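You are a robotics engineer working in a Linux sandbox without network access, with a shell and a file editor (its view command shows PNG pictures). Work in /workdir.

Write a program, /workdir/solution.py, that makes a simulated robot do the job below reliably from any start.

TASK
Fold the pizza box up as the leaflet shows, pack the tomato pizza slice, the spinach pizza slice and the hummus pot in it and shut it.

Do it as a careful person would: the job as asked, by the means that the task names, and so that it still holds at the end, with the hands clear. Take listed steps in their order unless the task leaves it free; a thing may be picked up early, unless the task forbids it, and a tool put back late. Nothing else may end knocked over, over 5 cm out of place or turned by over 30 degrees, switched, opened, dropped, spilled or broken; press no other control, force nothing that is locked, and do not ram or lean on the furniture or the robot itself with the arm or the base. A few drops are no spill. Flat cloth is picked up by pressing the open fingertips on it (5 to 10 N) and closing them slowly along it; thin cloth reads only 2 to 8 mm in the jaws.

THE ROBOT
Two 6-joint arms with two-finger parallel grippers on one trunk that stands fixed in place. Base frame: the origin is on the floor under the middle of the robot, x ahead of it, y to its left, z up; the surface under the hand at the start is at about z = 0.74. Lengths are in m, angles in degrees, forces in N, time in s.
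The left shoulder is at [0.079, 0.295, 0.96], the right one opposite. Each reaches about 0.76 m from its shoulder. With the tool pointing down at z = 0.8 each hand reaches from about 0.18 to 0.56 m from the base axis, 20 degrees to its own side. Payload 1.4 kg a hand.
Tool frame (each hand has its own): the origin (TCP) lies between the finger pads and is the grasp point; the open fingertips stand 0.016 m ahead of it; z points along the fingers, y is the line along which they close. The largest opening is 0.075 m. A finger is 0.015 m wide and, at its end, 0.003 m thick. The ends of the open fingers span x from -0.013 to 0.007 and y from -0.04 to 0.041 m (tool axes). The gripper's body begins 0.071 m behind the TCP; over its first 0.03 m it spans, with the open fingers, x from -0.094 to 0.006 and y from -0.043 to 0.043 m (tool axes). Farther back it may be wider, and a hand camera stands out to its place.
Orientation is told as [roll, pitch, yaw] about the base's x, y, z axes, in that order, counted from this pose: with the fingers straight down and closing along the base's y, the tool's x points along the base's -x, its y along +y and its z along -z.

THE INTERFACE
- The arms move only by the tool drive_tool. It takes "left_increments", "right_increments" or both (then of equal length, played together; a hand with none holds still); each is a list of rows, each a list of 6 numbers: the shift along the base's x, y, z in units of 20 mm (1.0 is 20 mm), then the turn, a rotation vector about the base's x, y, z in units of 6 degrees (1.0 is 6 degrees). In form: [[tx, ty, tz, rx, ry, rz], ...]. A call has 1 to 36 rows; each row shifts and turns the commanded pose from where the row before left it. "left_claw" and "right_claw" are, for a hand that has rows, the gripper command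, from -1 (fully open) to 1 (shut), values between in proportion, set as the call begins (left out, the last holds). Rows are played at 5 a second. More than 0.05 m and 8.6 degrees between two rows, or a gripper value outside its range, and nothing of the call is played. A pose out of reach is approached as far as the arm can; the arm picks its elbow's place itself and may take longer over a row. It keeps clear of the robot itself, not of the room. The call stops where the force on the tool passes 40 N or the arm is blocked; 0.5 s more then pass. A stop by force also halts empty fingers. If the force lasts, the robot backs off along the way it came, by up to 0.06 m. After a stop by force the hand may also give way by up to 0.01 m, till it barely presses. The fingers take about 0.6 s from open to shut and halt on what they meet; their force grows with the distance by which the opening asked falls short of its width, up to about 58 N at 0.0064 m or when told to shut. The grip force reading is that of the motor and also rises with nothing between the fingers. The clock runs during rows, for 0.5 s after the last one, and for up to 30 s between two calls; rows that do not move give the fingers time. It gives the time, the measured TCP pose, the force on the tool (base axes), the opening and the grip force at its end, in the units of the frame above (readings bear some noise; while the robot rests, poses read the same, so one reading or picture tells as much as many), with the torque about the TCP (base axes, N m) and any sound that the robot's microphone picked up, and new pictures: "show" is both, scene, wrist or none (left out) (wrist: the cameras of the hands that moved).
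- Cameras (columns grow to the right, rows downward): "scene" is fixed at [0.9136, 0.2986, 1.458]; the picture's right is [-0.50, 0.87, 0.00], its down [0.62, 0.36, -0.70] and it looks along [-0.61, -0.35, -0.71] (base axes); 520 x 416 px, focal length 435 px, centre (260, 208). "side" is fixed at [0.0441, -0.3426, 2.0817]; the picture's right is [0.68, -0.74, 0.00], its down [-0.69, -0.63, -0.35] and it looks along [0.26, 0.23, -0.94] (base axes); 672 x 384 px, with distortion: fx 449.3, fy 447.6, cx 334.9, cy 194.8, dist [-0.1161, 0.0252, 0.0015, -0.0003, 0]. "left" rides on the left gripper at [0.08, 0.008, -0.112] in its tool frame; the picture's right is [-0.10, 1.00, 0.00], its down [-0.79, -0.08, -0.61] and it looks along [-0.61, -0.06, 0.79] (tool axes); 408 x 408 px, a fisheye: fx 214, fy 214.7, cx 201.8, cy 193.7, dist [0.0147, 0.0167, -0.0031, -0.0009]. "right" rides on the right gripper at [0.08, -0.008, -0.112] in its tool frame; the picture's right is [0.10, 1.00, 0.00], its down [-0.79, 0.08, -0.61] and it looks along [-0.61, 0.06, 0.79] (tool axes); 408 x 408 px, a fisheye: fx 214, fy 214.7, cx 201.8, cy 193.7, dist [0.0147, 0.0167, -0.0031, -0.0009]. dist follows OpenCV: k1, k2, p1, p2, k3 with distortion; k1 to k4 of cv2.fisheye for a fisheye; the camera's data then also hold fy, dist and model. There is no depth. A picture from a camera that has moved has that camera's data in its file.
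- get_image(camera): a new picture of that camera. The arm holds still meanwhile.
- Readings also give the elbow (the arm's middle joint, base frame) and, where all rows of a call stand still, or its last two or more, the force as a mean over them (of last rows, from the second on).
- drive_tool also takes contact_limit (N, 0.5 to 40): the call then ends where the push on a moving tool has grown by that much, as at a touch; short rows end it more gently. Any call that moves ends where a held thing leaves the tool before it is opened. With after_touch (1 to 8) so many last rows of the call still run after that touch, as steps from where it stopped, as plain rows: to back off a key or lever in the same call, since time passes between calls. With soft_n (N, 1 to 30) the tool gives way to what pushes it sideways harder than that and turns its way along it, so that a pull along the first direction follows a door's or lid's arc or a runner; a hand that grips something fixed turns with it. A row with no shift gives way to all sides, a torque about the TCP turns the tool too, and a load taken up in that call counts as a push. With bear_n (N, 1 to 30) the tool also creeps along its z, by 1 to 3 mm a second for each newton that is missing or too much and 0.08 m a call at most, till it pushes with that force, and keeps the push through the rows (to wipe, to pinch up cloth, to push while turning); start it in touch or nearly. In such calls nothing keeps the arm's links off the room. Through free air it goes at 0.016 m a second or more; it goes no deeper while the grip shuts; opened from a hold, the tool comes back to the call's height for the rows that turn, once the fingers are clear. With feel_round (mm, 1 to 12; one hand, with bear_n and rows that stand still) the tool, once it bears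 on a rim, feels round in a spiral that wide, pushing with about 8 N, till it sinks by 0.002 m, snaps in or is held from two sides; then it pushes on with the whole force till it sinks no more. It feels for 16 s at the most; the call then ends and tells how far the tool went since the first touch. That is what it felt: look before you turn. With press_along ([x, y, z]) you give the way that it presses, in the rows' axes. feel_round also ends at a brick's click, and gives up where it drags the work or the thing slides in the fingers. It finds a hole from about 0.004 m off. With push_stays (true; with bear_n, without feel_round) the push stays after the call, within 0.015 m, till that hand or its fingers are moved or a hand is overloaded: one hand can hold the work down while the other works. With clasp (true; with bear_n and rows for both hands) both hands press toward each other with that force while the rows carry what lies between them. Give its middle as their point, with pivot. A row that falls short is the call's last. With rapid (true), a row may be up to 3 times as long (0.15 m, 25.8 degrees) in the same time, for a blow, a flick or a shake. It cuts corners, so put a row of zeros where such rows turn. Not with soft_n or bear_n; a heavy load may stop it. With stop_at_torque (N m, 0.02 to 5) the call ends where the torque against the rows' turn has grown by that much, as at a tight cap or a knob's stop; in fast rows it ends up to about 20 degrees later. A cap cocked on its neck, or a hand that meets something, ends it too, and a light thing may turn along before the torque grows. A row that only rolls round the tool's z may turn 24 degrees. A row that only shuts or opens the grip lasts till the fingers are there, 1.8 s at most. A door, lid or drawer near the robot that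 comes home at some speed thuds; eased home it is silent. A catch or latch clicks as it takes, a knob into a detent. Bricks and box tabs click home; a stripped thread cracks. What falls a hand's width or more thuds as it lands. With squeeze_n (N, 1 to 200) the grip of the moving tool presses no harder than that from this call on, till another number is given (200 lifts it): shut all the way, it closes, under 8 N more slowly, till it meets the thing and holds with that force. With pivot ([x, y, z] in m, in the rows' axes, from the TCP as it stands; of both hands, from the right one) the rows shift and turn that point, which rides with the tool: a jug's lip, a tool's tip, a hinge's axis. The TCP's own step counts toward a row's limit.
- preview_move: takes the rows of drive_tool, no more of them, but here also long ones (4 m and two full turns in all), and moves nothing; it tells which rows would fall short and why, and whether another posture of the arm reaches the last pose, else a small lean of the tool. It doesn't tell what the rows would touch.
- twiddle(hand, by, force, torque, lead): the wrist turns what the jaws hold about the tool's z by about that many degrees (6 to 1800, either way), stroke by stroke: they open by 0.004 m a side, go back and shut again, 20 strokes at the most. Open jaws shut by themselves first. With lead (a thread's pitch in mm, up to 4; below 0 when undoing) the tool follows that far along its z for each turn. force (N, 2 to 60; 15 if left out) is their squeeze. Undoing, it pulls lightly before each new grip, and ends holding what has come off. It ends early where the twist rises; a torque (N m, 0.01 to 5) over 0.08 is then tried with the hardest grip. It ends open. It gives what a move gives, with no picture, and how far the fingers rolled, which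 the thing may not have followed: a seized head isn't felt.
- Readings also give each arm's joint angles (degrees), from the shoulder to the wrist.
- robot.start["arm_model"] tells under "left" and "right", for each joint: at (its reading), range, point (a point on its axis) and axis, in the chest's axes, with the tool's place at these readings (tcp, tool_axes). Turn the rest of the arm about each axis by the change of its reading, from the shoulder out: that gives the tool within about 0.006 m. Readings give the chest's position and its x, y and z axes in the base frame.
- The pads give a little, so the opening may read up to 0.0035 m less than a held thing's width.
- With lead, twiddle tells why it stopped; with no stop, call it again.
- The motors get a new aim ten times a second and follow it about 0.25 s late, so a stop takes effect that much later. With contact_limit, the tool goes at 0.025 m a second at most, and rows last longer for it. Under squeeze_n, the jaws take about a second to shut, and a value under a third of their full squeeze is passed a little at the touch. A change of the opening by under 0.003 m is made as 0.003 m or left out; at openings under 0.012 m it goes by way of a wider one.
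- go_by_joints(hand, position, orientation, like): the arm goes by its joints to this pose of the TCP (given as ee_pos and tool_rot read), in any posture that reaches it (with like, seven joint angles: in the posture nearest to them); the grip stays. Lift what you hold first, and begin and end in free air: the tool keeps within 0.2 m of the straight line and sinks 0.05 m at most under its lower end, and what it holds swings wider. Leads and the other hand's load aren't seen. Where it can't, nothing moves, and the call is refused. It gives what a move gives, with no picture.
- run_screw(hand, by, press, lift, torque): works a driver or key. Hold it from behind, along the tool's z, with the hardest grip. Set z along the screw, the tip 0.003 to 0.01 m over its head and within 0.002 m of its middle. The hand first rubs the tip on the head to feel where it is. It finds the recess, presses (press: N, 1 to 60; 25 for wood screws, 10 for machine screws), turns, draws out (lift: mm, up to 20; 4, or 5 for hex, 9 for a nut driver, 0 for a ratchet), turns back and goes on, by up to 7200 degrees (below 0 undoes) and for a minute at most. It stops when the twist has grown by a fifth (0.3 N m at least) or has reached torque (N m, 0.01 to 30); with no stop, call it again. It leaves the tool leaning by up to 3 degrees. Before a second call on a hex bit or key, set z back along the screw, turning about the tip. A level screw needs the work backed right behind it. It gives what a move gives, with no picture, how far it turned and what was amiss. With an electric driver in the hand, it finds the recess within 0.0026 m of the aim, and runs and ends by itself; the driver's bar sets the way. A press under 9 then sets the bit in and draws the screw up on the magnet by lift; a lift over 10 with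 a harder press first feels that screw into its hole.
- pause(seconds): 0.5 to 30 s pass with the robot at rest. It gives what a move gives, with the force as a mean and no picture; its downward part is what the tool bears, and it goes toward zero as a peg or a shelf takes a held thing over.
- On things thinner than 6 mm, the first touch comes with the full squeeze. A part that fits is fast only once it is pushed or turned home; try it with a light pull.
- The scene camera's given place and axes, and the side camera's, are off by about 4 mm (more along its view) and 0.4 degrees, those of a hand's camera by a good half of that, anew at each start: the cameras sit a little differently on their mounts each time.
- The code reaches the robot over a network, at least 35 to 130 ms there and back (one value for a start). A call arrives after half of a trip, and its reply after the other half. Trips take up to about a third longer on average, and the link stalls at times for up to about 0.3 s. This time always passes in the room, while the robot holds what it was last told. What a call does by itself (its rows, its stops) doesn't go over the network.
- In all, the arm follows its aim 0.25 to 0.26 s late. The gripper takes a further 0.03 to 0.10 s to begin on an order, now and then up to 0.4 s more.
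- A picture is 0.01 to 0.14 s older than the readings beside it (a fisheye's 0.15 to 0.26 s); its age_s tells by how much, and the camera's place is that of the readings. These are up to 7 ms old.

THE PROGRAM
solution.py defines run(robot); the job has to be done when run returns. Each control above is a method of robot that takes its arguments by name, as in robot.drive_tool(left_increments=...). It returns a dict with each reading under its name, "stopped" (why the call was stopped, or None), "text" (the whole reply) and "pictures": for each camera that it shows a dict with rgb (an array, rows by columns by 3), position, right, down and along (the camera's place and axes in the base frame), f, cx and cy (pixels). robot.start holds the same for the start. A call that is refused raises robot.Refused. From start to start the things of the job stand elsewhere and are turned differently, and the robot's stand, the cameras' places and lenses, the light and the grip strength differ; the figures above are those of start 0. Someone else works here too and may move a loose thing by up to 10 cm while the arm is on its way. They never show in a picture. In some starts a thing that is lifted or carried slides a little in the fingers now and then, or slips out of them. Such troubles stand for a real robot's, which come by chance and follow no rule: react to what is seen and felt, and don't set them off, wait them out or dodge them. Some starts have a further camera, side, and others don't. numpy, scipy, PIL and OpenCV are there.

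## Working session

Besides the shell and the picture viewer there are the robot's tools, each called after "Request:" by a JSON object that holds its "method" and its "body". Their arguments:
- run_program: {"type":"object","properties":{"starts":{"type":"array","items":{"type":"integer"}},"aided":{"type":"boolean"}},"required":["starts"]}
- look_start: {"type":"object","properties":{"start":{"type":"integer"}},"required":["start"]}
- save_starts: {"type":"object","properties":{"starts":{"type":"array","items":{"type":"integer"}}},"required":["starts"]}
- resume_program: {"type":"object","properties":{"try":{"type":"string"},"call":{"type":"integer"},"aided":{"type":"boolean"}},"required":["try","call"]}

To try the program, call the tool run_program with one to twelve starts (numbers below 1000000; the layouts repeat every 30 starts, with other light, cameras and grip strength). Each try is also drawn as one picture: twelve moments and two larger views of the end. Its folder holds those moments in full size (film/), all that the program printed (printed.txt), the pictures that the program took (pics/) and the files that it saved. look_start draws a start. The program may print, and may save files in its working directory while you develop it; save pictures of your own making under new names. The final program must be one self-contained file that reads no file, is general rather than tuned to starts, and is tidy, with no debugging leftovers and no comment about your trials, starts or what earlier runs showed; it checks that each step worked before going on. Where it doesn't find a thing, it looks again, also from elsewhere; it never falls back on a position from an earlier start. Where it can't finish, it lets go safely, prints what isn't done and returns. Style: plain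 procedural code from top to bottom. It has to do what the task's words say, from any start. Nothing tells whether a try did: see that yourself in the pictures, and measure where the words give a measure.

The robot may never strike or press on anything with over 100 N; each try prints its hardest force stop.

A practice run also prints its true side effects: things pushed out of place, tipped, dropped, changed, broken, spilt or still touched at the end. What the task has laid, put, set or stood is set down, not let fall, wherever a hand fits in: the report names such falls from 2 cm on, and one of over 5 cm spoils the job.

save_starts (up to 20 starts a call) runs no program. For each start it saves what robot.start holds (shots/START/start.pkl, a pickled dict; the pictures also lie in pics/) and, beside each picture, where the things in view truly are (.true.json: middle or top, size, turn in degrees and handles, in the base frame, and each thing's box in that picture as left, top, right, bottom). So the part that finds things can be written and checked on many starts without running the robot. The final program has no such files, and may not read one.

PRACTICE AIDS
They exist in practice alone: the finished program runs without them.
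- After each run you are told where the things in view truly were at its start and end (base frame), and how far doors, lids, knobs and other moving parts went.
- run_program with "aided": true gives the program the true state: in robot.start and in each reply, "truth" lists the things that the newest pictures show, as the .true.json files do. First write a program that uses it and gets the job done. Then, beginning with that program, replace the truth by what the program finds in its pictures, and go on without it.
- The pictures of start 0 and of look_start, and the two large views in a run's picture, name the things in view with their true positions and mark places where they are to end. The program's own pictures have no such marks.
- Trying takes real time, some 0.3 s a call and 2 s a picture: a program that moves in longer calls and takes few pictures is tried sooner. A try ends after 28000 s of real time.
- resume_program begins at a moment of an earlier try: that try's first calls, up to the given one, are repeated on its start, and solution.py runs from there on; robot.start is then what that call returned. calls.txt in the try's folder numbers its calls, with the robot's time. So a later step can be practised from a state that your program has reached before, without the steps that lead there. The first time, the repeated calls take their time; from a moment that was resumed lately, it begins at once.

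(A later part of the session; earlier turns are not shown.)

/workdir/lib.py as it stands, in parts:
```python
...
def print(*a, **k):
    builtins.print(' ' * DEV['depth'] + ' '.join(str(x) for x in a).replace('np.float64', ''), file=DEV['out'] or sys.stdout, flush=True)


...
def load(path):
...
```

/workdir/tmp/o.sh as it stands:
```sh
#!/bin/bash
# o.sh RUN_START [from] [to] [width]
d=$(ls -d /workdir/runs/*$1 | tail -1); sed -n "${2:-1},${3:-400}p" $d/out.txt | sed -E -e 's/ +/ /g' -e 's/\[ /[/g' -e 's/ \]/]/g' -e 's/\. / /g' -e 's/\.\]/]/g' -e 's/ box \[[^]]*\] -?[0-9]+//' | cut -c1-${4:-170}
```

```bash
cd /workdir; cat src/e_place.py src/i_main.py; cat tmp/all.txt; cat tmp/stops.py; cat tmp/q.sh
```

```text
from d_see import *


# ---------------------------------------------------------------- holding the box and sliding it to where it can be worked on

TRUNK = 0.187                                          # m: the least x for any part of a hand; more when it bears down
FOLLOWS = 0.8                                          # the share of a drag under the fingertips that the blank goes along


def press_down(hand, u, v, axes, press, jaws=0):
    """Set the fingertips on a flat part of the box and bear down on it."""
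    approach(hand, spot((u, v, 95), axes), jaws=jaws, squeeze_n=200)
    look(hand)
    move(hand, spot((u, v, 15), axes))
    settle(hand, spot((u, v, 15), axes), 2)
    move(hand, spot((u, v, 4.5), axes), step=0.004, push=(0, 0, 0))
    follow(hand, [spot((u, v, 4.5), axes)] * 4, (0, 0, -press / 2))
    brace(hand, (0, 0, -press))
    if np.linalg.norm(where(hand) - (u, v, 4)) > 20:
        raise Halted("the hand did not come down on the box")


def brace(hand, force):
    lean_on(hand, wrench(true_pose(hand), TIP, force))


def let_up(hand, height=100):
    T = true_pose(hand)
    follow(hand, [T] * 4 + [raised(T, 3), raised(T, 8)])
    move(hand, lifted(T, height))


def park(hand, **options):
    goal = over_table(0.3, 0.25 if hand == "left" else -0.28, 0.98, 15)
    if np.linalg.norm(true_pose(hand)[:3, 3] - goal[:3, 3]) > 0.02:
        approach(hand, goal, 225 if world["angles"]["back"] > 20 else 130, **options)
    if world[hand]["adrift"]:
        restart_command(hand)


def hand_points(jaws):
    """Points on the outside of a hand, in the tool's frame."""
    side = np.array([(7, jaws / 2 + 3, 16), (7, jaws / 2 + 24, -55), (7, 43, -100), (-94, 43, -100), (-94, 43, -65), (-8, jaws / 2 + 3, 16)])
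    face = np.linspace(side[[0, 5]], [(-14, jaws / 2 + 24, -55), (-38, jaws / 2 + 22, -55)], 6)
    camera = [(x, 20, z) for x in (66, 94) for z in (-98, -126)] + [(50, 5, -135), (25, 5, -155)]
    points = np.vstack([*np.linspace(side, np.roll(side, 1, 0), 6, endpoint=False), *face, camera, (-44, 40, -170), (-44, 45, -220)])
    return np.vstack([points, points * [1, -1, 1]]) / 1000


def clearance(things, points):
    """How many mm these points keep from the other things and from the wall."""
    return 1000 * min(things.query(points, distance_upper_bound=0.05)[0].min(), 0.05, points[:, 1].min() - world["wall"])


# For each stage: the best place for the box (x, y, heading), a point of it that the table has to bear,
# and the hands' hardest poses there (hand, fingertips, yaw, lean, tilt, jaws).
STATIONS = {
    "start": ((0.38, -0.135, 8), (-104, 0), [
        ("right", (-114, 0, 0), 90, 0, 0, 50), ("right", (-110, 0, 20), 90, 0, -42, 50), ("right", (-117, -35, 5), 90, 28, 0, 75),
        ("left", (0, 60, 3), 0, -35, 12, 0), ("left", (0, 60, 95), 0, -35, 12, 0)]),
    "sides": ((0.38, -0.135, 8), (-60, 50), [
        ("right", (121, 0, 0), -90, 0, 0, 64), ("right", (121, 0, 40), -90, 0, 0, 64),
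        ("right", (0, 166, 0), 0, 0, 0, 62), ("right", (0, 166, 40), 0, 0, 0, 62),
        ("right", (118, -35, 5), 90, 28, 0, 75), ("right", (-91, 0, 30), 90, 0, 0, 40), ("left", (-45, 50, 3), 0, -35, 0, 0)]),
    "ears": ((0.38, -0.135, 8), (-50, 0), [
        ("right", (88, 122, 31), -75, 0, 0, 50), ("right", (88, 122, 70), -75, 0, 0, 50), ("right", (100, -122, 70), 90, 0, 0, 50),
        ("right", (-92, -111, 31), -90, 0, 0, 50), ("right", (-100, 111, 100), 100, 0, 0, 50), ("right", (77, 36, 31), 72, 0, 0, 0),
        ("left", (55, 172, 3), 0, -42, 0, 0)]),
    "front": ((0.38, -0.135, 8), (-45, 80), [
        ("left", (-10, 197, 2), 0, -30, 0, 0), ("left", (-10, 130, 5), 0, 27, 15, 0), ("left", (-10, 104, 35), 0, -40, 15, 75),
        ("left", (-10, 68, 25), 0, 0, 15, 36), ("left", (-10, 78, 100), 0, 0, 15, 36), ("left", (-10, 110, 105), 0, 5, 15, 36),
        ("right", (0, 78, 95), 90, 8, 0, 60), ("right", (-10, -35, 3), 0, 17, 0, 0)]),
    "near wing": ((0.38, -0.05, 6), (-104, -220), [
        ("right", (-105, -220, 18), 90, 0, -42, 42), ("right", (-107, -220, 0), 90, 0, 0, 42), ("right", (-107, -220, 95), 90, 0, 0, 42)]),
    "lid": ((0.38, -0.05, 6), (-75, -220), [
        ("right", (112, -220, 0), 90, 0, 0, 54), ("right", (112, -220, 40), 90, 0, 0, 54),
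        ("right", (0, -309, 0), 0, 0, 0, 75), ("right", (-105, -187, 5), 90, 12, 0, 75), ("right", (-54, -304, 80), 0, 15, 30, 66),
        ("right", (-20, -57, 215), 0, -22, 30, 0), ("right", (-20, -210, 160), 0, -52, 30, 0),
        ("left", (0, -58, 3), 0, -20, 0, 0), ("left", (0, -58, 95), 0, -20, 0, 0), ("left", (0, -10, 3), 0, -27, 8, 0)]),
    "pack": ((0.38, -0.05, 6), (-70, 0), [
        ("left", (-27, -37, 5), 0, 0, 21, 55), ("left", (-27, -37, 75), 0, 0, 7, 55), ("left", (53, -4, 5), 0, 0, 23, 60),
        ("left", (53, -4, 75), 0, 0, 23, 60)]),
    "shut": ((0.38, -0.05, 6), (-70, 0), [
        ("right", (0, -272, 205), 0, 15, 0, 0), ("right", (0, -246, 87), 0, 26, 0, 0), ("right", (0, -138, 90), 0, 45, 0, 75),
        ("right", (0, -38, 48), 0, 10, 0, 75), ("left", (0, 110, 38), 0, -33, 8, 0), ("left", (0, 70, 70), 0, -20, 8, 0)]),
}


def station_cost(stage, box, things, enough):
    """How ill a place for the box suits a stage: too near to things, the wall or the table's edge, or out of reach."""
    _, borne, poses = STATIONS[stage]
    edges, now = box_points(box), box_points(world["box"])
    short = [10 - clearance(things, edges), 1000 * (edges[:, 0].max() - world["far limit"]),
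             12 - 1000 * (apply(box, mm(*borne, 0))[0] - world["near edge"]),
             min(6, clearance(things, now)) - clearance(things, np.vstack([box_points(T) for T in between(world["box"], box, 0.02, 6)]))]
    cost = (np.maximum(0, short) ** 2).sum() / 2
    for hand, point, yaw, lean, tilt, jaws in poses:
        if cost < enough:
            T = spot(point, facing(yaw, lean, tilt), frame=box)
            points = apply(T, hand_points(jaws))
            cost += max(0, 10 - clearance(things, points), 1000 * (TRUNK - points[points[:, 2] < 0.88, 0].min(initial=1)) + 30 * (point[2] < 4)) ** 2 / 2
            cost += min(100, max(0, 4 - joint_room(hand, T)) ** 2 + max(0, STEADY - posture(hand, T)[2]) ** 2 / 20)
    return cost


def choose_station(stage):
    """The place for the box that suits a stage best; where it stands, unless another is clearly better."""
    best, things, scale = STATIONS[stage][0], obstacles(), (0.025, 0.035, 7)
    spins = np.arange(-6, 5) * 4.0 if wall_stands() else heading(world["box"]) - best[2]
    steps = np.stack(np.meshgrid(np.arange(-6, 10) * 0.01, np.arange(-12, 10) * 0.0125, spins), -1).reshape(-1, 3)
    chosen = world["box"]
    steps = np.vstack([steps, np.r_[chosen[:2, 3], heading(chosen)] - best])
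    costs = ((steps / scale)[:, :2 + wall_stands()] ** 2).sum(1)
    least = 0.8 * costs[-1] + station_cost(stage, chosen, things, np.inf) - 3
    for k in np.argsort(costs):
        if costs[k] < least:
            x, y, angle = best + steps[k]
            box = pose([x, y, TABLE], turn([0, 0, angle]))
            cost = costs[k] + station_cost(stage, box, things, least - costs[k])
            if cost < least:
                chosen, least = box, cost
    return chosen


def wall_stands():
    return world["angles"]["near side"] > 70


def carry_box(goal):
    """Pinch the near side wall and take the box to another place."""
    def at(z):
        return spot((-91.5 - 36 * cosd(world["angles"]["near side"]), 0, z), facing(90))

    approach("right", at(90), jaws=40, squeeze_n=200)
    look("right")
    move("right", at(31), step=0.01)
    settle("right", at(30), 2)
    follow("right", [at(30)] * 5, jaws=0, squeeze_n=40)
    grip = inverse(world["box"]) @ true_pose("right")
    try:
        follow("right", [T @ grip for T in between(world["box"], goal, 0.008, 2.5)])
        settle("right", goal @ grip, 2)
    finally:
        world["box"] = level(true_pose("right") @ inverse(grip))
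    stay("right", 3, jaws=40, squeeze_n=200)
    move("right", lifted(true_pose("right"), 110))
    look("right", *world["cameras"], shift=0.008)


def slide_blank(goal):
    """Slide the flat blank along under the fingertips; it follows them only in part, and does not turn."""
    press_down("right", -20, -25, facing(0, 0, 12), 8)
    T, way = true_pose("right"), (goal - world["box"])[:3, 3]
    follow("right", between(T, pose(way / FOLLOWS) @ T, 0.003), 3.3 * unit(way) @ world["box"][:3, :3] - [0, 0, 8], fade=1)
    world["box"] = level(pose((true_pose("right") - T)[:3, 3] * FOLLOWS) @ world["box"])
    let_up("right", 130)
    look("right", *world["cameras"], shift=0.005 + 0.3 * np.linalg.norm(way))


def place_box(stage):
    for _ in range(4):
        goal = choose_station(stage)
        if np.linalg.norm(pose_error(goal, world["box"]) * [1, 1, 1, 0.2, 0.2, 0.2]) < 0.008:
            break
        park("left")
        (carry_box if wall_stands() else slide_blank)(goal)
from h_shut import *


# ---------------------------------------------------------------- the job

def clear_hands():
    """Let go of the box, and take both hands up and away; one that is hindered waits for the other."""
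    def ease(hand):
        stay(hand, 4, jaws=opening(hand) + 12 if opening(hand) > 1 else None, squeeze_n=200)

    def withdraw(hand):
        if where(hand)[2] < 150:
            move(hand, true_pose(hand) @ pose([0, 0, -0.04]))
        park(hand)

    hands = sorted(HANDS, key=lambda hand: -world[hand]["push"][2])
    for action in (ease, withdraw):
        waiting = hands * 3
        while waiting:
            hand = waiting.pop(0)
            try:
                action(hand)
                waiting = [other for other in waiting if other != hand]
            except (Halted, world["robot"].Refused):
                pass


def look_all_round():
    """See how the box stands, from one place after another."""
    for x, y in ((0.3, 0.12), (0.36, 0.04), (0.26, 0.2)):
        move("left", over_table(x, y, 0.98, 15), jaws=WIDEST, step=0.03)
        try:
            look("left", "right", *world["cameras"], shift=0.15)
            return
        except Halted:
            pass
    raise NotDone("the box was lost from sight")


def until_done(step, failure, tries=4):
    """A step does what is still missing of it, and tells whether it is then seen to be done."""
    for _ in range(tries):
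        try:
            if step():
                return
        except Halted:
            clear_hands()
            look_all_round()
    raise NotDone(failure)


def run(robot):
    start_arms(robot)
    try:
        survey()
        until_done(raise_near_side, "the near side wall is not up")
        until_done(raise_far_side, "the far side wall is not up")
        until_done(fold_ears, "the ears are not folded in")
        until_done(fold_front, "the front wall is not rolled over and latched")
        until_done(raise_lid_parts, "the lid's wings and flap are not up")
        until_done(stand_back, "the back wall is not up")
        until_done(pack_next, "not all of the food is packed", 12)
        until_done(shut_lid, "the lid is not shut")
    except (NotDone, Halted, robot.Refused) as trouble:
        print("Not done:", trouble)
    clear_hands()
try:
    survey()
    for step in (raise_near_side, raise_far_side, fold_ears, fold_front, raise_lid_parts, stand_back):
        until_done(step, step.__name__, 4)
    until_done(pack_next, "pack", 8)
    print(food_truth())
    until_done(shut_lid, "lid", 3)
    print("ALL DONE", food_truth())
except NotDone as e:
    print("NOT DONE", e)
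clear_hands()
import pickle,sys,glob,numpy as np
np.set_printoptions(suppress=True,precision=0,linewidth=200)
for p in sorted(glob.glob(f'/workdir/runs/{sys.argv[1]}/drive.pkl')):
    R=pickle.load(open(p,'rb'))
    for i,r in enumerate(R):
        if r['stopped']:
            g=r['gap']-r['went'][:3]*1000
            print(p.split('/')[-2][9:],r['call'],r['hand'][0],r['stopped'][11:16],r['stopped'][30:52],'|gap',round(np.linalg.norm(g)),g,'F',np.array(r['force']),'push',r['push'][:3],'lead',r['lead'],len(r['rows']),r['line'][-2:])
#!/bin/bash
# q.sh RUN_START pattern [lines] [width]: quiet log from the first match on
/workdir/tmp/o.sh $1 1 2000 ${4:-170} | sed -n "/$2/,\$p" | grep -v "^ *look#.* err \[[^]]*\] -\?[0-9.]* *$" | grep -v " [lr] at \|^ *gap\|^saved\|^ *! .*same" | sed -E 's/; the command.*//; s/\(the reading.*//; s/stopped in row [0-9]+ //; s/ corr (\[[^]]*\] ?)+//' | uniq | head -${3:-60}
```

```bash
cd /workdir; python3 tmp/stops.py '112_start*' | cut -c1-220; sed -n 1,243p src/dev.py
```

```text
13 192 r row 5  the arm was blocked ( |gap 108 [-87. -25. -60.] F [ 1. -1.  4.] push [  0.   0. -20.] lead [ 0.  1. 11. -1.  4. -1.] 5 ['start_panel:1425', 'first_lift:1407']
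13 193 r row 7  the arm was blocked ( |gap 102 [-81. -19. -59.] F [-0. -0.  2.] push [  0.   0. -20.] lead [ 0.  4.  2. 12.  3. -2.] 7 ['start_panel:1425', 'first_lift:1407']
13 195 r row 5  the arm was blocked ( |gap 115 [-90. -23. -68.] F [ 0. -0.  2.] push [  0.   0. -19.] lead [ 1.  2. 12. -3.  4. -1.] 5 ['start_panel:1425', 'first_lift:1407']
13 198 r row 2  the force on the tool |gap 19 [ 3.  1. 19.] F [-1.  0. -0.] push [0. 0. 0.] lead [ 0. -2. -0.  1. -0.  0.] 8 ['start_panel:1425', 'first_lift:1415']
13 729 r row 5  the arm was blocked ( |gap 127 [-107.    2.  -69.] F [ 1.  0. -0.] push [  0.   0. -24.] lead [-1.  4. 11.  0. -7.  1.] 5 ['start_panel:1425', 'first_lift:1407']
18 54 r row 5  the force on the tool |gap 59 [ 26.   8. -52.] F [ 1. -0.  2.] push [  0.   0. -20.] lead [-3.  9. -5. -6. -3. -6.] 5 ['start_panel:1425', 'first_lift:1407']
19 151 r row 5  the arm was blocked ( |gap 111 [-89. -16. -65.] F [ 1. -1.  2.] push [  0.   0. -19.] lead [-1.  2. 11. -0.  2. -1.] 5 ['start_panel:1425', 'first_lift:1407']
19 152 r row 6  the arm was blocked ( |gap 121 [-98. -14. -70.] F [ 0. -1.  2.] push [  0.   0. -19.] lead [ 1.  3.  4. 14.  3. -2.] 6 ['start_panel:1425', 'first_lift:1407']
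20 119 r row 5  the arm was blocked ( |gap 107 [-82. -36. -59.] F [ 1.  0. -1.] push [  0.   0. -20.] lead [ 1.  1. 12. -2.  4. -3.] 5 ['start_panel:1425', 'first_lift:1407']
20 120 r row 1  the held thing left t |gap 111 [-87. -36. -59.] F [2. 0. 0.] push [  0.   0. -20.] lead [-0.  4.  4. 11.  2. -3.] 7 ['start_panel:1425', 'first_lift:1407']
20 155 r row 5  the arm was blocked ( |gap 112 [-87. -38. -60.] F [2. 0. 1.] push [  0.   0. -20.] lead [ 1.  2. 11. -1.  4. -1.] 5 ['start_panel:1425', 'first_lift:1407']
20 156 r row 4  the held thing left t |gap 96 [-73. -31. -53.] F [ 0. -0. -0.] push [  0.   0. -20.] lead [ 0.  4.  3. 13.  1. -3.] 7 ['start_panel:1425', 'first_lift:1407']
23 130 r row 5  the arm was blocked ( |gap 107 [-86. -25. -59.] F [1. 0. 0.] push [  0.   0. -19.] lead [ 0.  2. 11. -1.  4. -3.] 5 ['start_panel:1425', 'first_lift:1407']
23 131 r row 1  the held thing left t |gap 105 [-84. -27. -58.] F [ 2.  1. -1.] push [  0.   0. -19.] lead [ 0.  3.  3. 13.  4. -3.] 7 ['start_panel:1425', 'first_lift:1407']
24 135 r row 5  the arm was blocked ( |gap 106 [-83. -26. -60.] F [ 0. -0.  4.] push [  0.   0. -19.] lead [ 1.  2. 10. -0.  4. -3.] 5 ['start_panel:1425', 'first_lift:1407']
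24 157 r row 5  the arm was blocked ( |gap 109 [-88. -26. -58.] F [ 2. -1.  2.] push [  0.   0. -20.] lead [ 1.  1. 12. -1.  4. -1.] 5 ['start_panel:1425', 'first_lift:1407']
24 158 r row 7  the arm was blocked ( |gap 117 [-96. -24. -62.] F [ 1. -0.  3.] push [  0.   0. -20.] lead [ 0.  3.  4. 13.  2. -2.] 7 ['start_panel:1425', 'first_lift:1407']
24 160 r row 5  the arm was blocked ( |gap 115 [-91. -25. -65.] F [ 2. -1.  2.] push [  0.   0. -19.] lead [ 1.  2. 11. -1.  3. -1.] 5 ['start_panel:1425', 'first_lift:1407']
24 161 r row 6  the arm was blocked ( |gap 136 [-108.  -25.  -79.] F [ 1. -0.  2.] push [  0.   0. -19.] lead [ 0.  6.  4. 14.  1. -2.] 6 ['start_panel:1425', 'first_lift:1407']
24 381 r row 5  the arm was blocked ( |gap 103 [-103.   -6.   -1.] F [ 2. -1.  0.] push [-9. -1. -6.] lead [ 1.  6. -0. 19. -0.  2.] 5 ['sweep:1487', 'go:1461']
24 833 r row 5  the arm was blocked ( |gap 103 [-86.  -7. -56.] F [ 1. -0.  2.] push [  0.   0. -20.] lead [ 1.  1. 12. -3. -3.  1.] 5 ['start_panel:1425', 'first_lift:1407']
24 856 r row 5  the arm was blocked ( |gap 105 [-87.  -9. -58.] F [1. 1. 1.] push [  0.   0. -19.] lead [ 1.  2. 10. -1. -2.  3.] 5 ['start_panel:1425', 'first_lift:1407']
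24 857 r row 7  the arm was blocked ( |gap 112 [-93. -10. -62.] F [1. 0. 2.] push [  0.   0. -19.] lead [ 1.  3.  4. 13. -3.  2.] 7 ['start_panel:1425', 'first_lift:1407']
26 117 r row 5  the arm was blocked ( |gap 110 [-83. -34. -65.] F [ 2. -0.  1.] push [  0.   0. -20.] lead [ 1.  2. 11. -1.  4. -1.] 5 ['start_panel:1425', 'first_lift:1407']
26 118 r row 1  the held thing left t |gap 121 [-89. -34. -76.] F [1. 0. 1.] push [  0.   0. -20.] lead [ 0.  7.  2. 13.  2. -3.] 6 ['start_panel:1425', 'first_lift:1407']
26 676 l row 1  the held thing left t |gap 264 [-180. -187.  -47.] F [-12.   3.  -1.] push [0. 0. 0.] lead [ 31. -16.  17.   9.  15.  36.] 32 ['carry:2008', 'move:846']
29 147 r row 5  the arm was blocked ( |gap 110 [-83. -35. -63.] F [2. 0. 3.] push [  0.   0. -20.] lead [ 1.  2. 10.  0.  4. -2.] 5 ['start_panel:1425', 'first_lift:1407']
29 149 r row 5  the arm was blocked ( |gap 113 [-85. -34. -68.] F [ 0. -0.  4.] push [  0.   0. -19.] lead [ 1.  2. 11. -0.  3. -2.] 5 ['start_panel:1425', 'first_lift:1407']
29 426 l row 3 the held thing left th |gap 27 [ -9. -11. -23.] F [ 1. -0.  1.] push [ 0. -2. -5.] lead [  3.   9. -12.  11.   5.   2.] 6 ['roll:1650', 'steer:882']
7 257 r row 1  the arm was blocked ( |gap 32 [ 11.  -3. -30.] F [ 0. -0.  0.] push [0. 0. 0.] lead [-1.  5.  2. -7.  1. -2.] 6 ['twist_ear:1535', 'move:846']
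# ================================================================ development only
import pickle, builtins, time, traceback, functools, copy, sys
np.set_printoptions(suppress=True, linewidth=200, precision=1)
TRUE = {'pizza box right side': 'near side', 'pizza box left side': 'far side', 'pizza box right front ear': 'near front ear',
        'pizza box left front ear': 'far front ear', 'pizza box right back ear': 'near back ear', 'pizza box left back ear': 'far back ear',
        'pizza box front wall': 'front', 'pizza box wall top': 'top', 'pizza box inner wall': 'inner', 'pizza box back wall': 'back',
        'pizza box lid': 'lid', 'pizza box lid flap': 'flap', 'pizza box right lid wing': 'near wing', 'pizza box left lid wing': 'far wing'}
DEV = {'angles': {}, 'things': {}, 'log': [], 'base': 0, 'shown': {}, 'out': None, 'peek': 0, 'depth': 0}


def print(*a, **k):
    builtins.print(' ' * DEV['depth'] + ' '.join(str(x) for x in a).replace('np.float64', ''), file=DEV['out'] or sys.stdout, flush=True)


def abbr(k):
    return ''.join(w[0] for w in k.split()) if ' ' in k else k


def take_truth(reply):
    for t in reply.get('truth', []):
        if t['name'] in TRUE:
            DEV['angles'][TRUE[t['name']]] = t['now']
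        else:
            DEV['things'][t['name']] = t


def true_box():
    b = DEV['things'].get('pizza box')
    return None if b is None else pose([*b['centre'][:2], 0.74], turn([0, 0, b['yaw'] - 180]))


class Spy:
    def __init__(self, robot):
        self.robot, self.start, self.Refused = robot, robot.start, robot.Refused

    def __getattr__(self, name):
        def call(**k):
            before = world.get('reply')
            reply = getattr(self.robot, name)(**k)
            take_truth(reply)
            if name == 'drive_tool':
                for h in HANDS:
                    if h + '_increments' in k:
                        rows = np.array(k[h + '_increments'])
                        gap = pose_error(world[h]['command'], read_pose(before, h))
                        q = np.array(before[h + '_joint angles'])[JOINTS]
                        rec = dict(call=ncall(), hand=h, gap=gap[:3] * 1000, turn=np.degrees(gap[3:]), lead=solve(h, world[h]['command'], q)[0] - q, rows=rows,
                                   went=pose_error(read_pose(reply, h), read_pose(before, h)), stopped=reply.get('stopped'), force=reply[h + '_force'], push=world[h]['push'].copy(),
                                   line=[f'{f.name}:{f.lineno}' for f in traceback.extract_stack()[-7:-1] if f.name not in ('g', 'play', 'follow')], dt=reply['t'] - before['t'])
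                        DEV.setdefault('drive', []).append(rec)
                        if reply.get('stopped'):
                            print('gap', rec['gap'], 'turn', rec['turn'], 'lead', rec['lead'], 'steps', (np.linalg.norm(rows[:, :3], axis=1) * 20).round(0), rec['line'][-2:])
            if reply.get('stopped'):
                print('STOPPED', reply['stopped'][:90])
            for l in reply.get('text', '').split('\n'):
                if 'reach' in l or 'itself' in l or 'clear' in l or l.startswith('heard'):
                    print('NOTE', l[:170])
            return reply
        return call


def ncall():
    return DEV['base'] + DEV['robot']._n - 1


def changes():
    out = {}
    for k, v in DEV['angles'].items():
        if abs(v - DEV['shown'].get(k, 0)) > 1.9:
            DEV['shown'][k] = v
            out[abbr(k)] = round(v)
    return str(out).replace("'", '') if out else ''


def slim(view):
    return {k: copy.copy(v) for k, v in view.items() if k not in ('light', 'free', 'shade', 'brown')}


def fat(v):
    return dict(v, **make_view(v['picture'], v['pose'], v['centre'], v['covariance'], v.get('table', world.get('near edge', 0))))


def box_error():
    B = true_box()
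    if B is None:
        return ''
    E = inverse(B) @ world['box']
    t = DEV['things']['pizza box']
    return f"box {t['centre'][:2]} {(t['yaw']) % 360 - 180:.0f} err {(E[:2, 3] * 1000).round(0)} {heading(E):.1f}" + (f" tilt {t['tilt']}" if t['tilt'] > 1 else '')


_look = look


def look(*cameras, **k):
    before = {h: true_pose(h) for h in HANDS}
    prior = dict(box=world['box'], angles=dict(world['angles']), doubts=dict(world['doubts']), play=dict(world['play']), cameras=dict(world['cameras']))
    DEV['given'] = []
    try:
        views = _look(*cameras, **k)
    except Halted as e:
        print(f"look#{len(DEV['log'])} {','.join(cameras)} {world['share']:.2f} {e}")
        DEV['log'].append(dict(views=DEV['given'][:len(cameras)], given=DEV['given'], prior=prior, box=world['box'], angles=dict(world['angles']), true_box=true_box(),
                               true_angles=dict(DEV['angles']), things=copy.deepcopy(DEV['things']), call=ncall(), kw=k))
        raise
    off = {abbr(n): f"{world['angles'][n]:.0f}/{v:.0f}" for n, v in DEV['angles'].items() if abs(world['angles'][n] - v) > 4 and n not in ('top', 'inner')}
    bend = DEV['angles'].get('top', 0) + DEV['angles'].get('inner', 0)
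    if DEV['angles'] and abs(bend - front_bend()) > 4:
        off['bend'] = f"{front_bend():.0f}/{bend:.0f}"
    corr = ' '.join(str((pose_error(true_pose(h), before[h])[:3] * 1000).round(0)) for h in cameras if h in HANDS)
    seen = changes() if DEV['angles'] else str({abbr(n): round(v) for n, v in world['angles'].items() if abs(v - prior['angles'][n]) > 2 or n in prior['doubts']}).replace("'", '')
    print(f"look#{len(DEV['log'])} {','.join(cameras)} {world['share']:.2f} corr {corr} {box_error()} {seen}", 'OFF ' + str(off).replace("'", '') if off else '')
    DEV['log'].append(dict(views=[slim(v) for v in views], given=DEV['given'], prior=prior, box=world['box'], angles=dict(world['angles']), true_box=true_box(),
                           true_angles=dict(DEV['angles']), things=copy.deepcopy(DEV['things']), call=ncall(), kw=k))
    return views


_choose = choose_station


def choose_station(stage):
    B = _choose(stage)
    if B is not world['box']:
        print(f"station {stage} {B[0, 3]:.3f} {B[1, 3]:.3f} {heading(B):.0f} cost {station_cost(stage, B, obstacles(), np.inf):.0f}, here {station_cost(stage, world['box'], obstacles(), np.inf):.0f}")
    return B


_take_view = take_view


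def take_view(camera, *a, **k):
    view = _take_view(camera, *a, **k)
    DEV.setdefault('given', []).append(slim(view))
    return view


_find_food = find_food


def find_food(name, views, near=None, reach=0.34):
    keep = []
    global search_food
    plain = search_food
    def spy(*a):
        keep.append(plain(*a)); return keep[-1]
    search_food = spy
    try:
        ok = _find_food(name, views) if near is None else _find_food(name, views, near, reach)
    finally:
        search_food = plain
    T, score = keep[-1]
    t = DEV['things'].get(name)
    err = '' if t is None else f"err {((T[:2, 3] - t['centre'][:2]) * 1000).round(0)}" + ('' if name == POT else f" {(heading(T) - t['yaw'] + 180) % 360 - 180:.0f}")
    if not ok or score < 0.65 or near is None or t and name != POT and abs((heading(T) - t['yaw'] + 180) % 360 - 180) > 90:
        print(f"food#{len(DEV.setdefault('food', []))} {name[:6]} {score:.2f} {'' if ok else 'MISSED'} {err}")
    DEV.setdefault('food', []).append(dict(name=name, views=[slim(v) for v in views], near=near, T=T, score=score, true=copy.deepcopy(t), box=world['box']))
    return ok


def food_truth():
    B = true_box()
    out = []
    for n in FOOD_SIZE:
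        t = DEV['things'].get(n)
        if t:
            p = apply(inverse(B), t['centre']) * 1000
            out.append(f"{n[0]} {p.round(0)} {(t['yaw'] - heading(B)) % 180:.0f}" + (f" tilt {t['tilt']}" if t['tilt'] else ''))
    return ' | '.join(out)


def peek(hand, tag='', at=TIP):
    if DEV['peek']:
        world['robot'].get_image(camera='scene' if DEV['peek'] > 1 else hand)
    r = world['reply']
    B = true_box()
    if B is not None and np.linalg.norm(B[:2, 3] - DEV.get('was', B)[:2, 3]) > 0.0025 or B is not None and 'was' not in DEV:
        tag = f"(box {(B[:2, 3] * 1000).round(0)} {heading(B):.0f}) " + tag
        DEV['was'] = B
    print(f"{tag} {hand[0]} at {where(hand, at).round(1)} F {(world[hand]['push'][:3] @ world['box'][:3, :3]).round(1)} w {opening(hand):.1f}/{r[hand + '_grasp_force']:.0f} {changes()}")


def save(name):
    state = {k: v for k, v in world.items() if k != 'robot'}
    pickle.dump(dict(world=state, call=ncall(), angles=DEV['angles'], things=DEV['things']), open(name + '.pkl', 'wb'))
    print('saved', name, 'at call', ncall(), 't', world['reply']['t'])


def load(path):
    import glob
    robot = world['robot']
    found = [pickle.load(open(p, 'rb')) for p in glob.glob('/workdir/runs/' + path + '.pkl')]
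    s = min(found, key=lambda s: sum(np.abs(np.array(s['world']['reply'][h + '_ee_pos']) - robot.start[h + '_ee_pos']).sum() for h in HANDS))
    world.update(s['world'])
    for h in HANDS:
        world[h].setdefault('adrift', False)
    world.setdefault('packed', {})
    world.setdefault('attempts', [])
    world.update(robot=robot, reply=robot.start)
    DEV.update(base=s['call'], angles=s['angles'], things=s['things'], shown=dict(s['angles']))


def traced(f, keep):
    @functools.wraps(f)
    def g(*a, **k):
        args = ' '.join(str(x) for x in a if isinstance(x, (str, int)))
        print('>', f.__name__, args)
        DEV['depth'] += 1
        try:
            result = f(*a, **k)
        except Exception as e:
            print('!', type(e).__name__, e)
            raise
        finally:
            DEV['depth'] -= 1
        if keep:
            n = DEV['count'] = DEV.get('count', 0) + 1
            save(f'{n:02d}_' + (f.__name__ + '_' + args).strip('_').replace(' ', '_'))
        return result
    return g


for _n in 'survey raise_near_side raise_far_side fold_ears fold_front raise_lid_parts stand_back pack_next shut_lid'.split():
    if _n in globals():
        globals()[_n] = traced(globals()[_n], True)
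for _n in 'clear_hands carry_box slide_blank first_lift press_down sweep twist_ear scoop prebend roll seat raise_back fetch lower_lid tuck pick put draw_in'.split():
    if _n in globals():
        globals()[_n] = traced(globals()[_n], False)


def dev_run(robot):
    DEV.update(out=open('out.txt', 'w'), robot=robot)
    t0 = time.time()
    take_truth(robot.start)
    start_arms(Spy(robot))
    try:
        script()
    except BaseException:
        print(traceback.format_exc()[-1500:])
    finally:
        print(f'end: call {ncall()} t {world["reply"]["t"]} real {time.time() - t0:.0f} s cpu {time.process_time():.0f} s')
        pickle.dump(DEV['log'], open('log.pkl', 'wb'))
        pickle.dump(DEV.get('food', []), open('food.pkl', 'wb'))
        pickle.dump(DEV.get('drive', []), open('drive.pkl', 'wb'))
```

```bash
cd /workdir; cat > tmp/gaps.py <<'EOF'
import pickle,sys,glob,numpy as np
np.set_printoptions(suppress=True,precision=0,linewidth=200)
rows=[]
for pat in sys.argv[1:]:
  for p in sorted(glob.glob(f'/workdir/runs/{pat}/drive.pkl')):
    R=pickle.load(open(p,'rb'))
    for i,r in enumerate(R):
        g=r['gap']-r['went'][:3]*1000
        st=r['stopped'] or ''
        if np.linalg.norm(g)>92:
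            rows.append((np.linalg.norm(g),'blocked' in st,bool(st),np.linalg.norm(r['push'][:3]),np.linalg.norm(r['force']),np.linalg.norm(r['went'][:3])*1000,np.degrees(np.linalg.norm(r['went'][3:])),np.linalg.norm(r['turn']),r['line'][-1].split(':')[0],g,st))
print(len(rows))
import collections
for lo,hi in ((92,96),(96,100),(100,104),(104,108),(108,112),(112,118),(118,125),(125,135),(135,150),(150,400)):
    s=[r for r in rows if lo<=r[0]<hi]
    c=collections.Counter((r[8],r[1]) for r in s)
    print(lo,hi,dict(c))
for r in rows:
    if r[1]: print(r[10]); break
s=[r for r in rows if r[0]>100 and r[8]=='first_lift']
for b in (0,1):
    print('blocked' if b else 'free')
    for r in [x for x in s if x[1]==b and (b or not x[2])][:28]: print(round(r[0]),r[9],'push %.0f F %.0f went %.1f mm %.1f deg turn %.0f'%r[3:8])
EOF
python3 tmp/gaps.py '112_start*' '104_start*' '100_start*'
```

```text
731
92 96 {('first_lift', False): 57, ('go', False): 2, ('press_down', False): 6}
96 100 {('lean_on', False): 8, ('first_lift', False): 48, ('press_down', False): 3, ('go', False): 1, ('go', True): 1}
100 104 {('press_down', False): 2, ('lean_on', False): 22, ('first_lift', False): 58, ('first_lift', True): 2, ('go', True): 1}
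104 108 {('first_lift', False): 44, ('lean_on', False): 7, ('press_down', False): 1, ('first_lift', True): 4}
108 112 {('first_lift', False): 63, ('first_lift', True): 6, ('lean_on', False): 3, ('press_down', False): 2}
112 118 {('first_lift', True): 9, ('first_lift', False): 58, ('lean_on', False): 12, ('press_down', True): 6, ('press_down', False): 1, ('move', False): 1}
118 125 {('first_lift', False): 33, ('lean_on', False): 24, ('first_lift', True): 14, ('press_down', True): 3}
125 135 {('first_lift', False): 19, ('first_lift', True): 13, ('lean_on', False): 97, ('press_down', True): 1, ('lean_on', True): 1}
135 150 {('first_lift', True): 8, ('lean_on', True): 26, ('first_lift', False): 2, ('lean_on', False): 26}
150 400 {('move', False): 3, ('first_lift', True): 12, ('lean_on', True): 21}
stopped in row 5 (right hand): the arm was blocked (hand on something outside); the commanded pose is now the measured one
free
108 [-79. -31. -68.] push 24 F 21 went 3.7 mm 5.3 deg turn 13
103 [-79. -27. -61.] push 22 F 16 went 4.3 mm 5.6 deg turn 13
101 [-53. -27. -82.] push 24 F 25 went 1.4 mm 0.3 deg turn 14
108 [-79. -30. -66.] push 24 F 21 went 2.6 mm 5.8 deg turn 13
110 [-87. -28. -62.] push 22 F 18 went 0.4 mm 6.3 deg turn 14
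121 [-94. -21. -74.] push 20 F 24 went 7.8 mm 1.3 deg turn 21
127 [-99. -20. -76.] push 19 F 23 went 9.3 mm 1.6 deg turn 23
125 [-93. -21. -80.] push 17 F 24 went 2.0 mm 6.3 deg turn 16
102 [-63.  11. -80.] push 24 F 25 went 0.4 mm 0.1 deg turn 16
101 [-78.   7. -65.] push 24 F 21 went 3.7 mm 5.4 deg turn 14
108 [-86.   5. -65.] push 24 F 23 went 27.9 mm 8.5 deg turn 26
100 [-77.   7. -63.] push 24 F 25 went 3.2 mm 5.1 deg turn 12
116 [-96.   4. -65.] push 24 F 25 went 2.2 mm 6.0 deg turn 15
113 [-95.   1. -61.] push 22 F 22 went 1.9 mm 5.7 deg turn 14
100 [-83.  -1. -56.] push 20 F 19 went 1.1 mm 6.2 deg turn 12
102 [-83.  -3. -59.] push 19 F 18 went 1.2 mm 6.0 deg turn 13
116 [-91.  -5. -72.] push 17 F 26 went 4.5 mm 5.6 deg turn 15
110 [-78. -37. -68.] push 24 F 22 went 4.1 mm 5.6 deg turn 13
104 [-78. -33. -61.] push 22 F 19 went 2.5 mm 5.5 deg turn 12
101 [-72. -26. -66.] push 17 F 20 went 2.7 mm 5.6 deg turn 12
102 [-85.   5. -56.] push 24 F 21 went 3.4 mm 5.8 deg turn 12
105 [-90.   3. -54.] push 22 F 17 went 2.0 mm 5.9 deg turn 13
112 [-88.  -4. -69.] push 17 F 23 went 3.0 mm 6.1 deg turn 14
109 [-83. -23. -67.] push 24 F 23 went 4.7 mm 5.7 deg turn 12
108 [-83. -23. -66.] push 24 F 22 went 2.7 mm 6.6 deg turn 12
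117 [-95. -23. -64.] push 22 F 19 went 2.3 mm 6.5 deg turn 14
107 [-88. -18. -58.] push 20 F 14 went 2.8 mm 6.0 deg turn 13
116 [-89. -18. -73.] push 19 F 21 went 6.0 mm 2.2 deg turn 23
blocked
108 [-87. -25. -60.] push 20 F 4 went 6.7 mm 7.7 deg turn 12
102 [-81. -19. -59.] push 20 F 2 went 3.8 mm 0.5 deg turn 19
115 [-90. -23. -68.] push 19 F 2 went 6.4 mm 8.2 deg turn 12
127 [-107.    2.  -69.] push 24 F 1 went 8.4 mm 8.3 deg turn 17
111 [-89. -16. -65.] push 19 F 2 went 8.3 mm 7.4 deg turn 13
121 [-98. -14. -70.] push 19 F 3 went 3.8 mm 0.5 deg turn 22
107 [-82. -36. -59.] push 20 F 1 went 7.3 mm 7.7 deg turn 12
112 [-87. -38. -60.] push 20 F 2 went 7.5 mm 7.4 deg turn 13
107 [-86. -25. -59.] push 19 F 1 went 5.4 mm 7.1 deg turn 13
106 [-83. -26. -60.] push 19 F 4 went 6.1 mm 7.2 deg turn 13
109 [-88. -26. -58.] push 20 F 2 went 7.5 mm 7.6 deg turn 12
117 [-96. -24. -62.] push 20 F 3 went 3.8 mm 0.4 deg turn 21
115 [-91. -25. -65.] push 19 F 3 went 7.3 mm 8.0 deg turn 13
136 [-108.  -25.  -79.] push 19 F 3 went 0.5 mm 0.1 deg turn 24
103 [-86.  -7. -56.] push 20 F 2 went 7.1 mm 7.9 deg turn 10
105 [-87.  -9. -58.] push 19 F 2 went 6.9 mm 7.5 deg turn 12
112 [-93. -10. -62.] push 19 F 2 went 3.9 mm 0.6 deg turn 20
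110 [-83. -34. -65.] push 20 F 2 went 9.4 mm 7.5 deg turn 13
110 [-83. -35. -63.] push 20 F 3 went 8.8 mm 6.9 deg turn 13
113 [-85. -34. -68.] push 19 F 4 went 7.2 mm 7.0 deg turn 13
122 [-93. -14. -78.] push 17 F 2 went 8.5 mm 7.4 deg turn 14
121 [-103.   -5.  -63.] push 19 F 2 went 6.1 mm 7.7 deg turn 14
124 [-106.  -10.  -62.] push 20 F 2 went 6.2 mm 7.9 deg turn 15
116 [-98.  -8. -61.] push 20 F 3 went 3.1 mm 0.7 deg turn 22
131 [-110.  -13.  -69.] push 19 F 2 went 10.9 mm 8.7 deg turn 15
154 [-129.  -16.  -83.] push 19 F 4 went 1.3 mm 0.2 deg turn 28
119 [-103.  -10.  -60.] push 19 F 2 went 6.4 mm 7.7 deg turn 15
125 [-107.  -11.  -64.] push 19 F 3 went 3.4 mm 0.9 deg turn 24
```

```bash
cd /workdir; cat src/d_see.py; tmp/o.sh 112_start6 1 30 200
```

```text
from c_arm import *


# ---------------------------------------------------------------- looking

JOINT_DOUBT = np.array([0.3, 0.5, 0.5, 0.8, 0.8, 0.8])     # degrees by which a joint's offset may change between looks
LOOKOUTS = ((0.28, 0.15, 8, 0), (0.36, 0.33, 20, -10), (0.47, 0.12, 28, -10), (0.36, 0.0, 10, -10), (0.52, 0.0, 35, -25))
CELLS = np.stack(np.meshgrid(np.arange(0.15, 0.8, 0.01), np.arange(0.06, 0.5, 0.01), TABLE + np.arange(0.005, 0.1, 0.015), indexing="ij"), -1)


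def view_of(camera, picture, doubt=1.0):
    if camera in HANDS:
        T, J = forward(camera, true_joints(camera))
        J = J * np.repeat([np.pi / 180, 1], 3)[:, None] * JOINT_DOUBT * doubt
        covariance = J @ J.T + np.diag(np.repeat([0.001, 0.1], 3)) ** 2
        view = make_view(picture, T @ world[camera]["mount"], T[:3, 3], covariance, world["near edge"])
        return dict(view, camera=camera, joints=true_joints(camera))
    T = world["cameras"].get(camera, camera_pose(picture))
    spread = [0.001, 0.06] if camera in world["cameras"] else [0.004, 0.35]
    return dict(make_view(picture, T, T[:3, 3], np.diag(np.repeat(spread, 3)) ** 2, world["near edge"]), camera=camera)


def take_view(camera, doubt=1.0):
    return view_of(camera, world["robot"].get_image(camera=camera)["pictures"][camera], doubt)


def adopt(view):
    """Keep what a fit has shown about a camera's place."""
    if view["camera"] in HANDS:
        correct(view["camera"], view["pose"] @ inverse(world[view["camera"]]["mount"]), view["joints"])
    else:
        world["cameras"].setdefault(view["camera"], view["pose"])


def level(T):
    return pose([*T[:2, 3], TABLE], turn([0, 0, heading(T)]))


def heading(T):
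    return np.degrees(np.arctan2(T[1, 0], T[0, 0]))


def expect(name, angle, doubt):
    """Note the angle that a crease should have now, for the next look to check."""
    world["angles"][name], world["doubts"][name], world["play"][name] = float(angle), doubt, 2.0


def track(**angles):
    """Note the angles that the hands hold these creases at, so nearly that the next look only has to adjust them."""
    for name, angle in angles.items():
        world["angles"][name], world["play"][name] = float(angle), 1.5 if name == "back" else 4.0
        world["doubts"].pop(name, None)


def best_angles(views, box, angles, name):
    """Try all angles of a crease that is in doubt; those of the front and back walls go together with the bend above."""
    def rated(tries, index, reach):
        surprise = np.array([sum((one[key] - world["angles"][key]) ** 2 for key in one) for one in tries]) / world["doubts"][name] ** 2
        return scan_angles(views, box, [{**angles, **one} for one in tries], index, reach) - np.minimum(4, surprise / 2)

    def refined(one):
        spread = {**dict.fromkeys(HINGES, 0.1), **dict.fromkeys(one, 6.0)}
        found = fit_box([dict(view) for view in views], box, {**angles, **one}, [1e-4] * 3 + [0.01] * 3, spread, (8, 6, 4, 2))[1]
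        return {key: found[key] for key in one}

    index = EDGES[edges_moved_by([name]) & ~edges_moved_by({"flap"} & set(world["doubts"]) - {name})]
    if name not in ("front", "back"):
        ears = [key for key in world["doubts"] if PANELS[key][0] == name and " ear" in key]
        steps = np.arange(-60 if " ear" in name else 0, np.clip(world["angles"][name] + 1.4 * world["doubts"][name], 100, 150), 2.0)
        tries = [{name: angle, **dict.fromkeys(ears, bend)} for bend in (0, -10, -20, -32)[:4 if ears else 1] for angle in steps]
        return tries[np.argmax(np.convolve(np.pad(rated(tries, index, 1.5), 1, "edge"), [1, 2, 1], "valid"))]
    best = []
    for walls in np.arange(0, 108, 3.0).reshape(-1, 4):
        tries = [{"front": wall, "top": bend / 2, "inner": bend / 2} if name == "front" else {"back": wall, "lid": bend / 2}
                 for wall in walls[walls < 97] for bend in np.arange(0, 196, 6.0)]
        best.append(refined(tries[np.argmax(rated(tries, index[::2], 3.0))]))
    return best[np.argmax(rated(best, index, 1.5))]


def fit_state(views, box, shift):
    """The box's pose and angles that fit the views best, and the share of its edges that are found with them."""
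    angles, doubts = dict(world["angles"]), world["doubts"]
    box_spread = [shift, shift, 0.0002, 0.1, 0.1, shift * 300]
    sure = EDGES[~edges_moved_by(doubts)]
    box, angles, _ = fit_box(views, box, angles, box_spread, world["play"], (14, 9, 6, 4), sure)
    scanned = [name for name in HINGES if name in doubts and name not in ("top", "inner")]
    for name in scanned * min(len(scanned), 2):
        angles.update(best_angles(views, box, angles, name))
    box, angles, _ = fit_box(views, box, angles, box_spread, {**world["play"], **dict.fromkeys(doubts, 6.0)}, (4, 3, 2))
    return box, angles, max(share_found(some, box, angles) for some in (views, [view for view in views if view["camera"] in HANDS]))


def share_found(views, box, angles, index=EDGES):
    found, due = edge_support(views, box, angles, index)
    return found.sum() / (due.sum() + 10)


def registered(view, box):
    """The view with its camera's pose sought afresh, if that rides on a hand, for a box at this place."""
    if view["camera"] not in HANDS:
        return dict(view, pose=view["given"])
    angles, sure = world["angles"], EDGES[~edges_moved_by(world["doubts"])]
    seen = search_box([dict(view, pose=view["given"])], box, angles, 0.06, 8)
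    tries = [dict(view, pose=T @ view["given"]) for T in (np.eye(4), box @ inverse(seen))]
    for one in tries:
        fit_box([one], box, angles, [1e-4] * 3 + [0.01] * 3, world["play"], (14, 9, 6, 4, 3), sure)
    return max(tries, key=lambda one: share_found([one], box, angles, sure))


def look(*cameras, shift=0.002):
    """Take pictures and bring up to date where the box and the hands are; search if the box is not where it was."""
    views = [take_view(camera) for camera in cameras]
    box, angles, share = fit_state(views, world["box"], shift)
    if share < 0.56:
        others = [dict(view, pose=view["given"]) for view in views]
        others += [take_view(camera) for camera in world["cameras"] if camera not in cameras]
        found = search_box(others, world["box"], world["angles"], 0.14, 30)
        again = fit_state(others, found, 0.01)
        if min(share_found([view], *again[:2]) for view in others[:len(views)]) < 0.5:
            others = [registered(view, again[0]) for view in others]
            again = fit_state(others, again[0], 0.005)
        if again[2] > share:
            views, (box, angles, share) = others, again
    world["share"] = share
    if share < 0.4:
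        raise Halted("the box was not seen")
    moved = np.linalg.norm(box[:2, 3] - world["box"][:2, 3])
    world.update(box=level(box), angles=angles, doubts={})
    for view in views:
        adopt(view)
    if moved > 0.03 + shift:
        raise Halted("the box has been moved")
    return views


def calibrate_mount(hand, reply):
    """Measure a hand camera's place from a picture of its open fingers, and keep the clearest result."""
    arm, picture = world[hand], reply["pictures"][hand]
    given = inverse(read_pose(reply, hand)) @ camera_pose(picture)
    mount, share = fit_mount(picture, given, 1 if hand == "right" else -1)
    if share > arm.get("mount share", -1):
        arm["mount"], arm["mount share"] = mount if share > 0.5 else given, share


def over_table(x, y, z, tilt=0, yaw=0):
    return pose([x, y, z], turn([0, 0, yaw]) @ facing(tilt=tilt))


def find_blank():
    """Find the flat blank with all cameras, and with it where each camera truly is. Gives the views."""
    for x, y in ((0.29, 0.0), (0.25, 0.12), (0.33, -0.06)):
        move("right", over_table(x, -0.27 - y / 2, 0.98, 10), jaws=WIDEST, step=0.035)
        move("left", over_table(x, 0.16 + y, 0.98, 10), jaws=WIDEST, step=0.035)
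        world["cameras"] = {}
        views = [take_view(camera) for camera in world["robot"].start["pictures"] if camera not in HANDS]
        box = search_box(views, pose([0.44, -0.12, TABLE]), world["angles"], 0.28, 180)
        x, y = np.clip(box[:2, 3], (0.36, -0.14), (0.45, 0))
        move("right", over_table(x - 0.08, y - 0.19, 0.95, 10), step=0.035)
        move("left", over_table(x - 0.08, y + 0.08, 0.95, 10), step=0.035)
        for hand in HANDS:
            reply = dict(world["reply"], **world["robot"].get_image(camera=hand))
            calibrate_mount(hand, reply)
            views.append(registered(view_of(hand, reply["pictures"][hand], 3.0), box))
        box = fit_state(views, box, 0.02)[0]
        if min(share_found([view], box, world["angles"]) for view in views[-2:]) > 0.6:
            world["box"] = level(box)
            for view in views:
                adopt(view)
            return views
    raise NotDone("the box's blank was not found")


def table_end(views, axis, places, across):
    """Where along x or y, among these places, the pale table begins."""
    points = np.full((len(places), len(across), 3), TABLE)
    points[..., axis], points[..., 1 - axis] = places[:, None], across
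    step, score = np.eye(3)[axis] * 0.008, 0
    for view in views:
        pale = 1 - ramp(view["brown"], 0.15, 0.3)
        score = score + (seen_at(view, pale * view["free"], points + step) * seen_at(view, 1 - pale, points - step)).mean(1)
    score = np.convolve(score, [1, 2, 3, 2, 1], "same") / 9
    return places[score.argmax()] if score.max() > 0.25 else places[0]


def box_points(box):
    """Points along the edges of the box as it is folded now, if it stood at this place."""
    panels = placed_panels(box, world["angles"])[EDGE_PANEL[::2]]
    return np.einsum("nij,nj->ni", panels[:, :3, :3], EDGE_POINT[::2]) + panels[:, :3, 3]


def food_rim(name, T, margin=0.0):
    """Points round the top and the bottom of a piece."""
    size = FOOD_SIZE[name]
    corners = np.sign(RING[3::6]) * (size / 2 + margin)
    rim = RING * (size[0] / 2 + margin) if name == POT else np.linspace(corners, np.roll(corners, 1, 0), 20).reshape(-1, 3)
    return apply(T, np.vstack([rim, rim - [0, 0, size[2]]]))


def carve(view):
    """Strike out of the map of other things all cells round which a view shows only the table, the box or the food."""
    shapes = [apply(T, np.c_[outline, np.zeros(len(outline))])
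              for T, (_, _, _, outline) in zip(placed_panels(world["box"], world["angles"]), PANELS.values())]
    known = np.zeros(view["brown"].shape, np.uint8)
    for shape in shapes + [food_rim(name, T, 0.008) for name, T in world["food"].items()]:
        rim = np.linspace(shape, np.roll(shape, 1, 0), 6).reshape(-1, 3)
        pixels = project(view["picture"], apply(inverse(view["pose"]), rim))
        cv2.fillConvexPoly(known, cv2.convexHull(pixels.round().astype(np.int32)), 1)
    clear = view["free"] * np.maximum(cv2.dilate(known, np.ones((5, 5), np.uint8)), view["brown"] < 0.27)
    room = cv2.distanceTransform(clear.astype(np.uint8), cv2.DIST_L2, 3) / view["picture"]["f"]
    world["taken"] &= seen_at(view, room, CELLS) * np.linalg.norm(CELLS - view["pose"][:3, 3], axis=-1) < 0.005


def obstacles(without=None):
    """A search tree of points on the things on the table: all but the box, or all but one piece of food."""
    taken = world["taken"]
    standing = cv2.morphologyEx(taken[..., :2].all(2).astype(np.uint8), cv2.MORPH_OPEN, np.ones((3, 3), np.uint8))
    cells = CELLS[taken & (cv2.distanceTransform(1 - standing, cv2.DIST_L2, 3) < 2.5)[..., None]]
    points = [cells, cells + [0, 0, 0.01], [[0, 0, 0]]]
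    points += [food_rim(name, T, margin) for name, T in world["food"].items() if name != without for margin in (0, -0.012)]
    if without:
        points += [box_points(world["box"])] + [food_rim(name, world["box"] @ T) for name, T in world["packed"].items()]
    return cKDTree(np.vstack(points))


def in_box(T):
    return (np.abs(apply(inverse(world["box"]), T[:3, 3])[:2]) < (0.091, 0.081)).all()


def find_food(name, views, near=pose([0.5, 0.12, TABLE]), reach=0.34):
    """Search the table, or the neighbourhood of a place, for a piece of food. Gives whether it showed clearly."""
    T = level(near) @ pose([0, 0, FOOD_SIZE[name][2] + CARD * (reach < 0.2 and in_box(near))])
    T, score = search_food(views, name, T, reach, 180 if reach > 0.05 else 15)
    if score > 0.55:
        world["food"][name] = T
    return score > 0.55


def survey():
    """Find the blank, the food, the table's ends and what else stands on it."""
    world.update(angles=dict.fromkeys(HINGES, 0.0), play=dict.fromkeys(HINGES, 0.2), doubts={}, food={}, packed={}, attempts=[], box=np.eye(4))
    world["near edge"] = 0.0
    for hand in HANDS:
        calibrate_mount(hand, world["robot"].start)
    views = find_blank()
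    for x, y, tilt, yaw in LOOKOUTS[:3]:
        world["near edge"] = table_end(views, 0, np.arange(0.08, 0.45, 0.002), np.arange(-0.45, 0.3, 0.01))
        move("left", over_table(x, y, 0.98, tilt, yaw), step=0.035)
        try:
            views += look("left")[:1]
        except Halted:
            views.append(take_view("left"))
    for name in FOOD_SIZE:
        find_food(name, [view for view in views if view["camera"] != "right"])
    world["wall"] = table_end(views, 1, np.arange(-0.8, -0.3, 0.002), world["near edge"] + np.arange(0.02, 0.35, 0.01))
    world["far limit"] = box_points(world["box"])[:, 0].max() + 0.03
    world["taken"] = CELLS[..., 0] > world["near edge"] + 0.015
    for view in views:
        if view["camera"] in HANDS:
            carve(view)
    return views
> survey 
 ! NotDone the box's blank was not found
NOT DONE the box's blank was not found
> clear_hands 
end: call 28 t 44.4 real 34 s cpu 6 s
```

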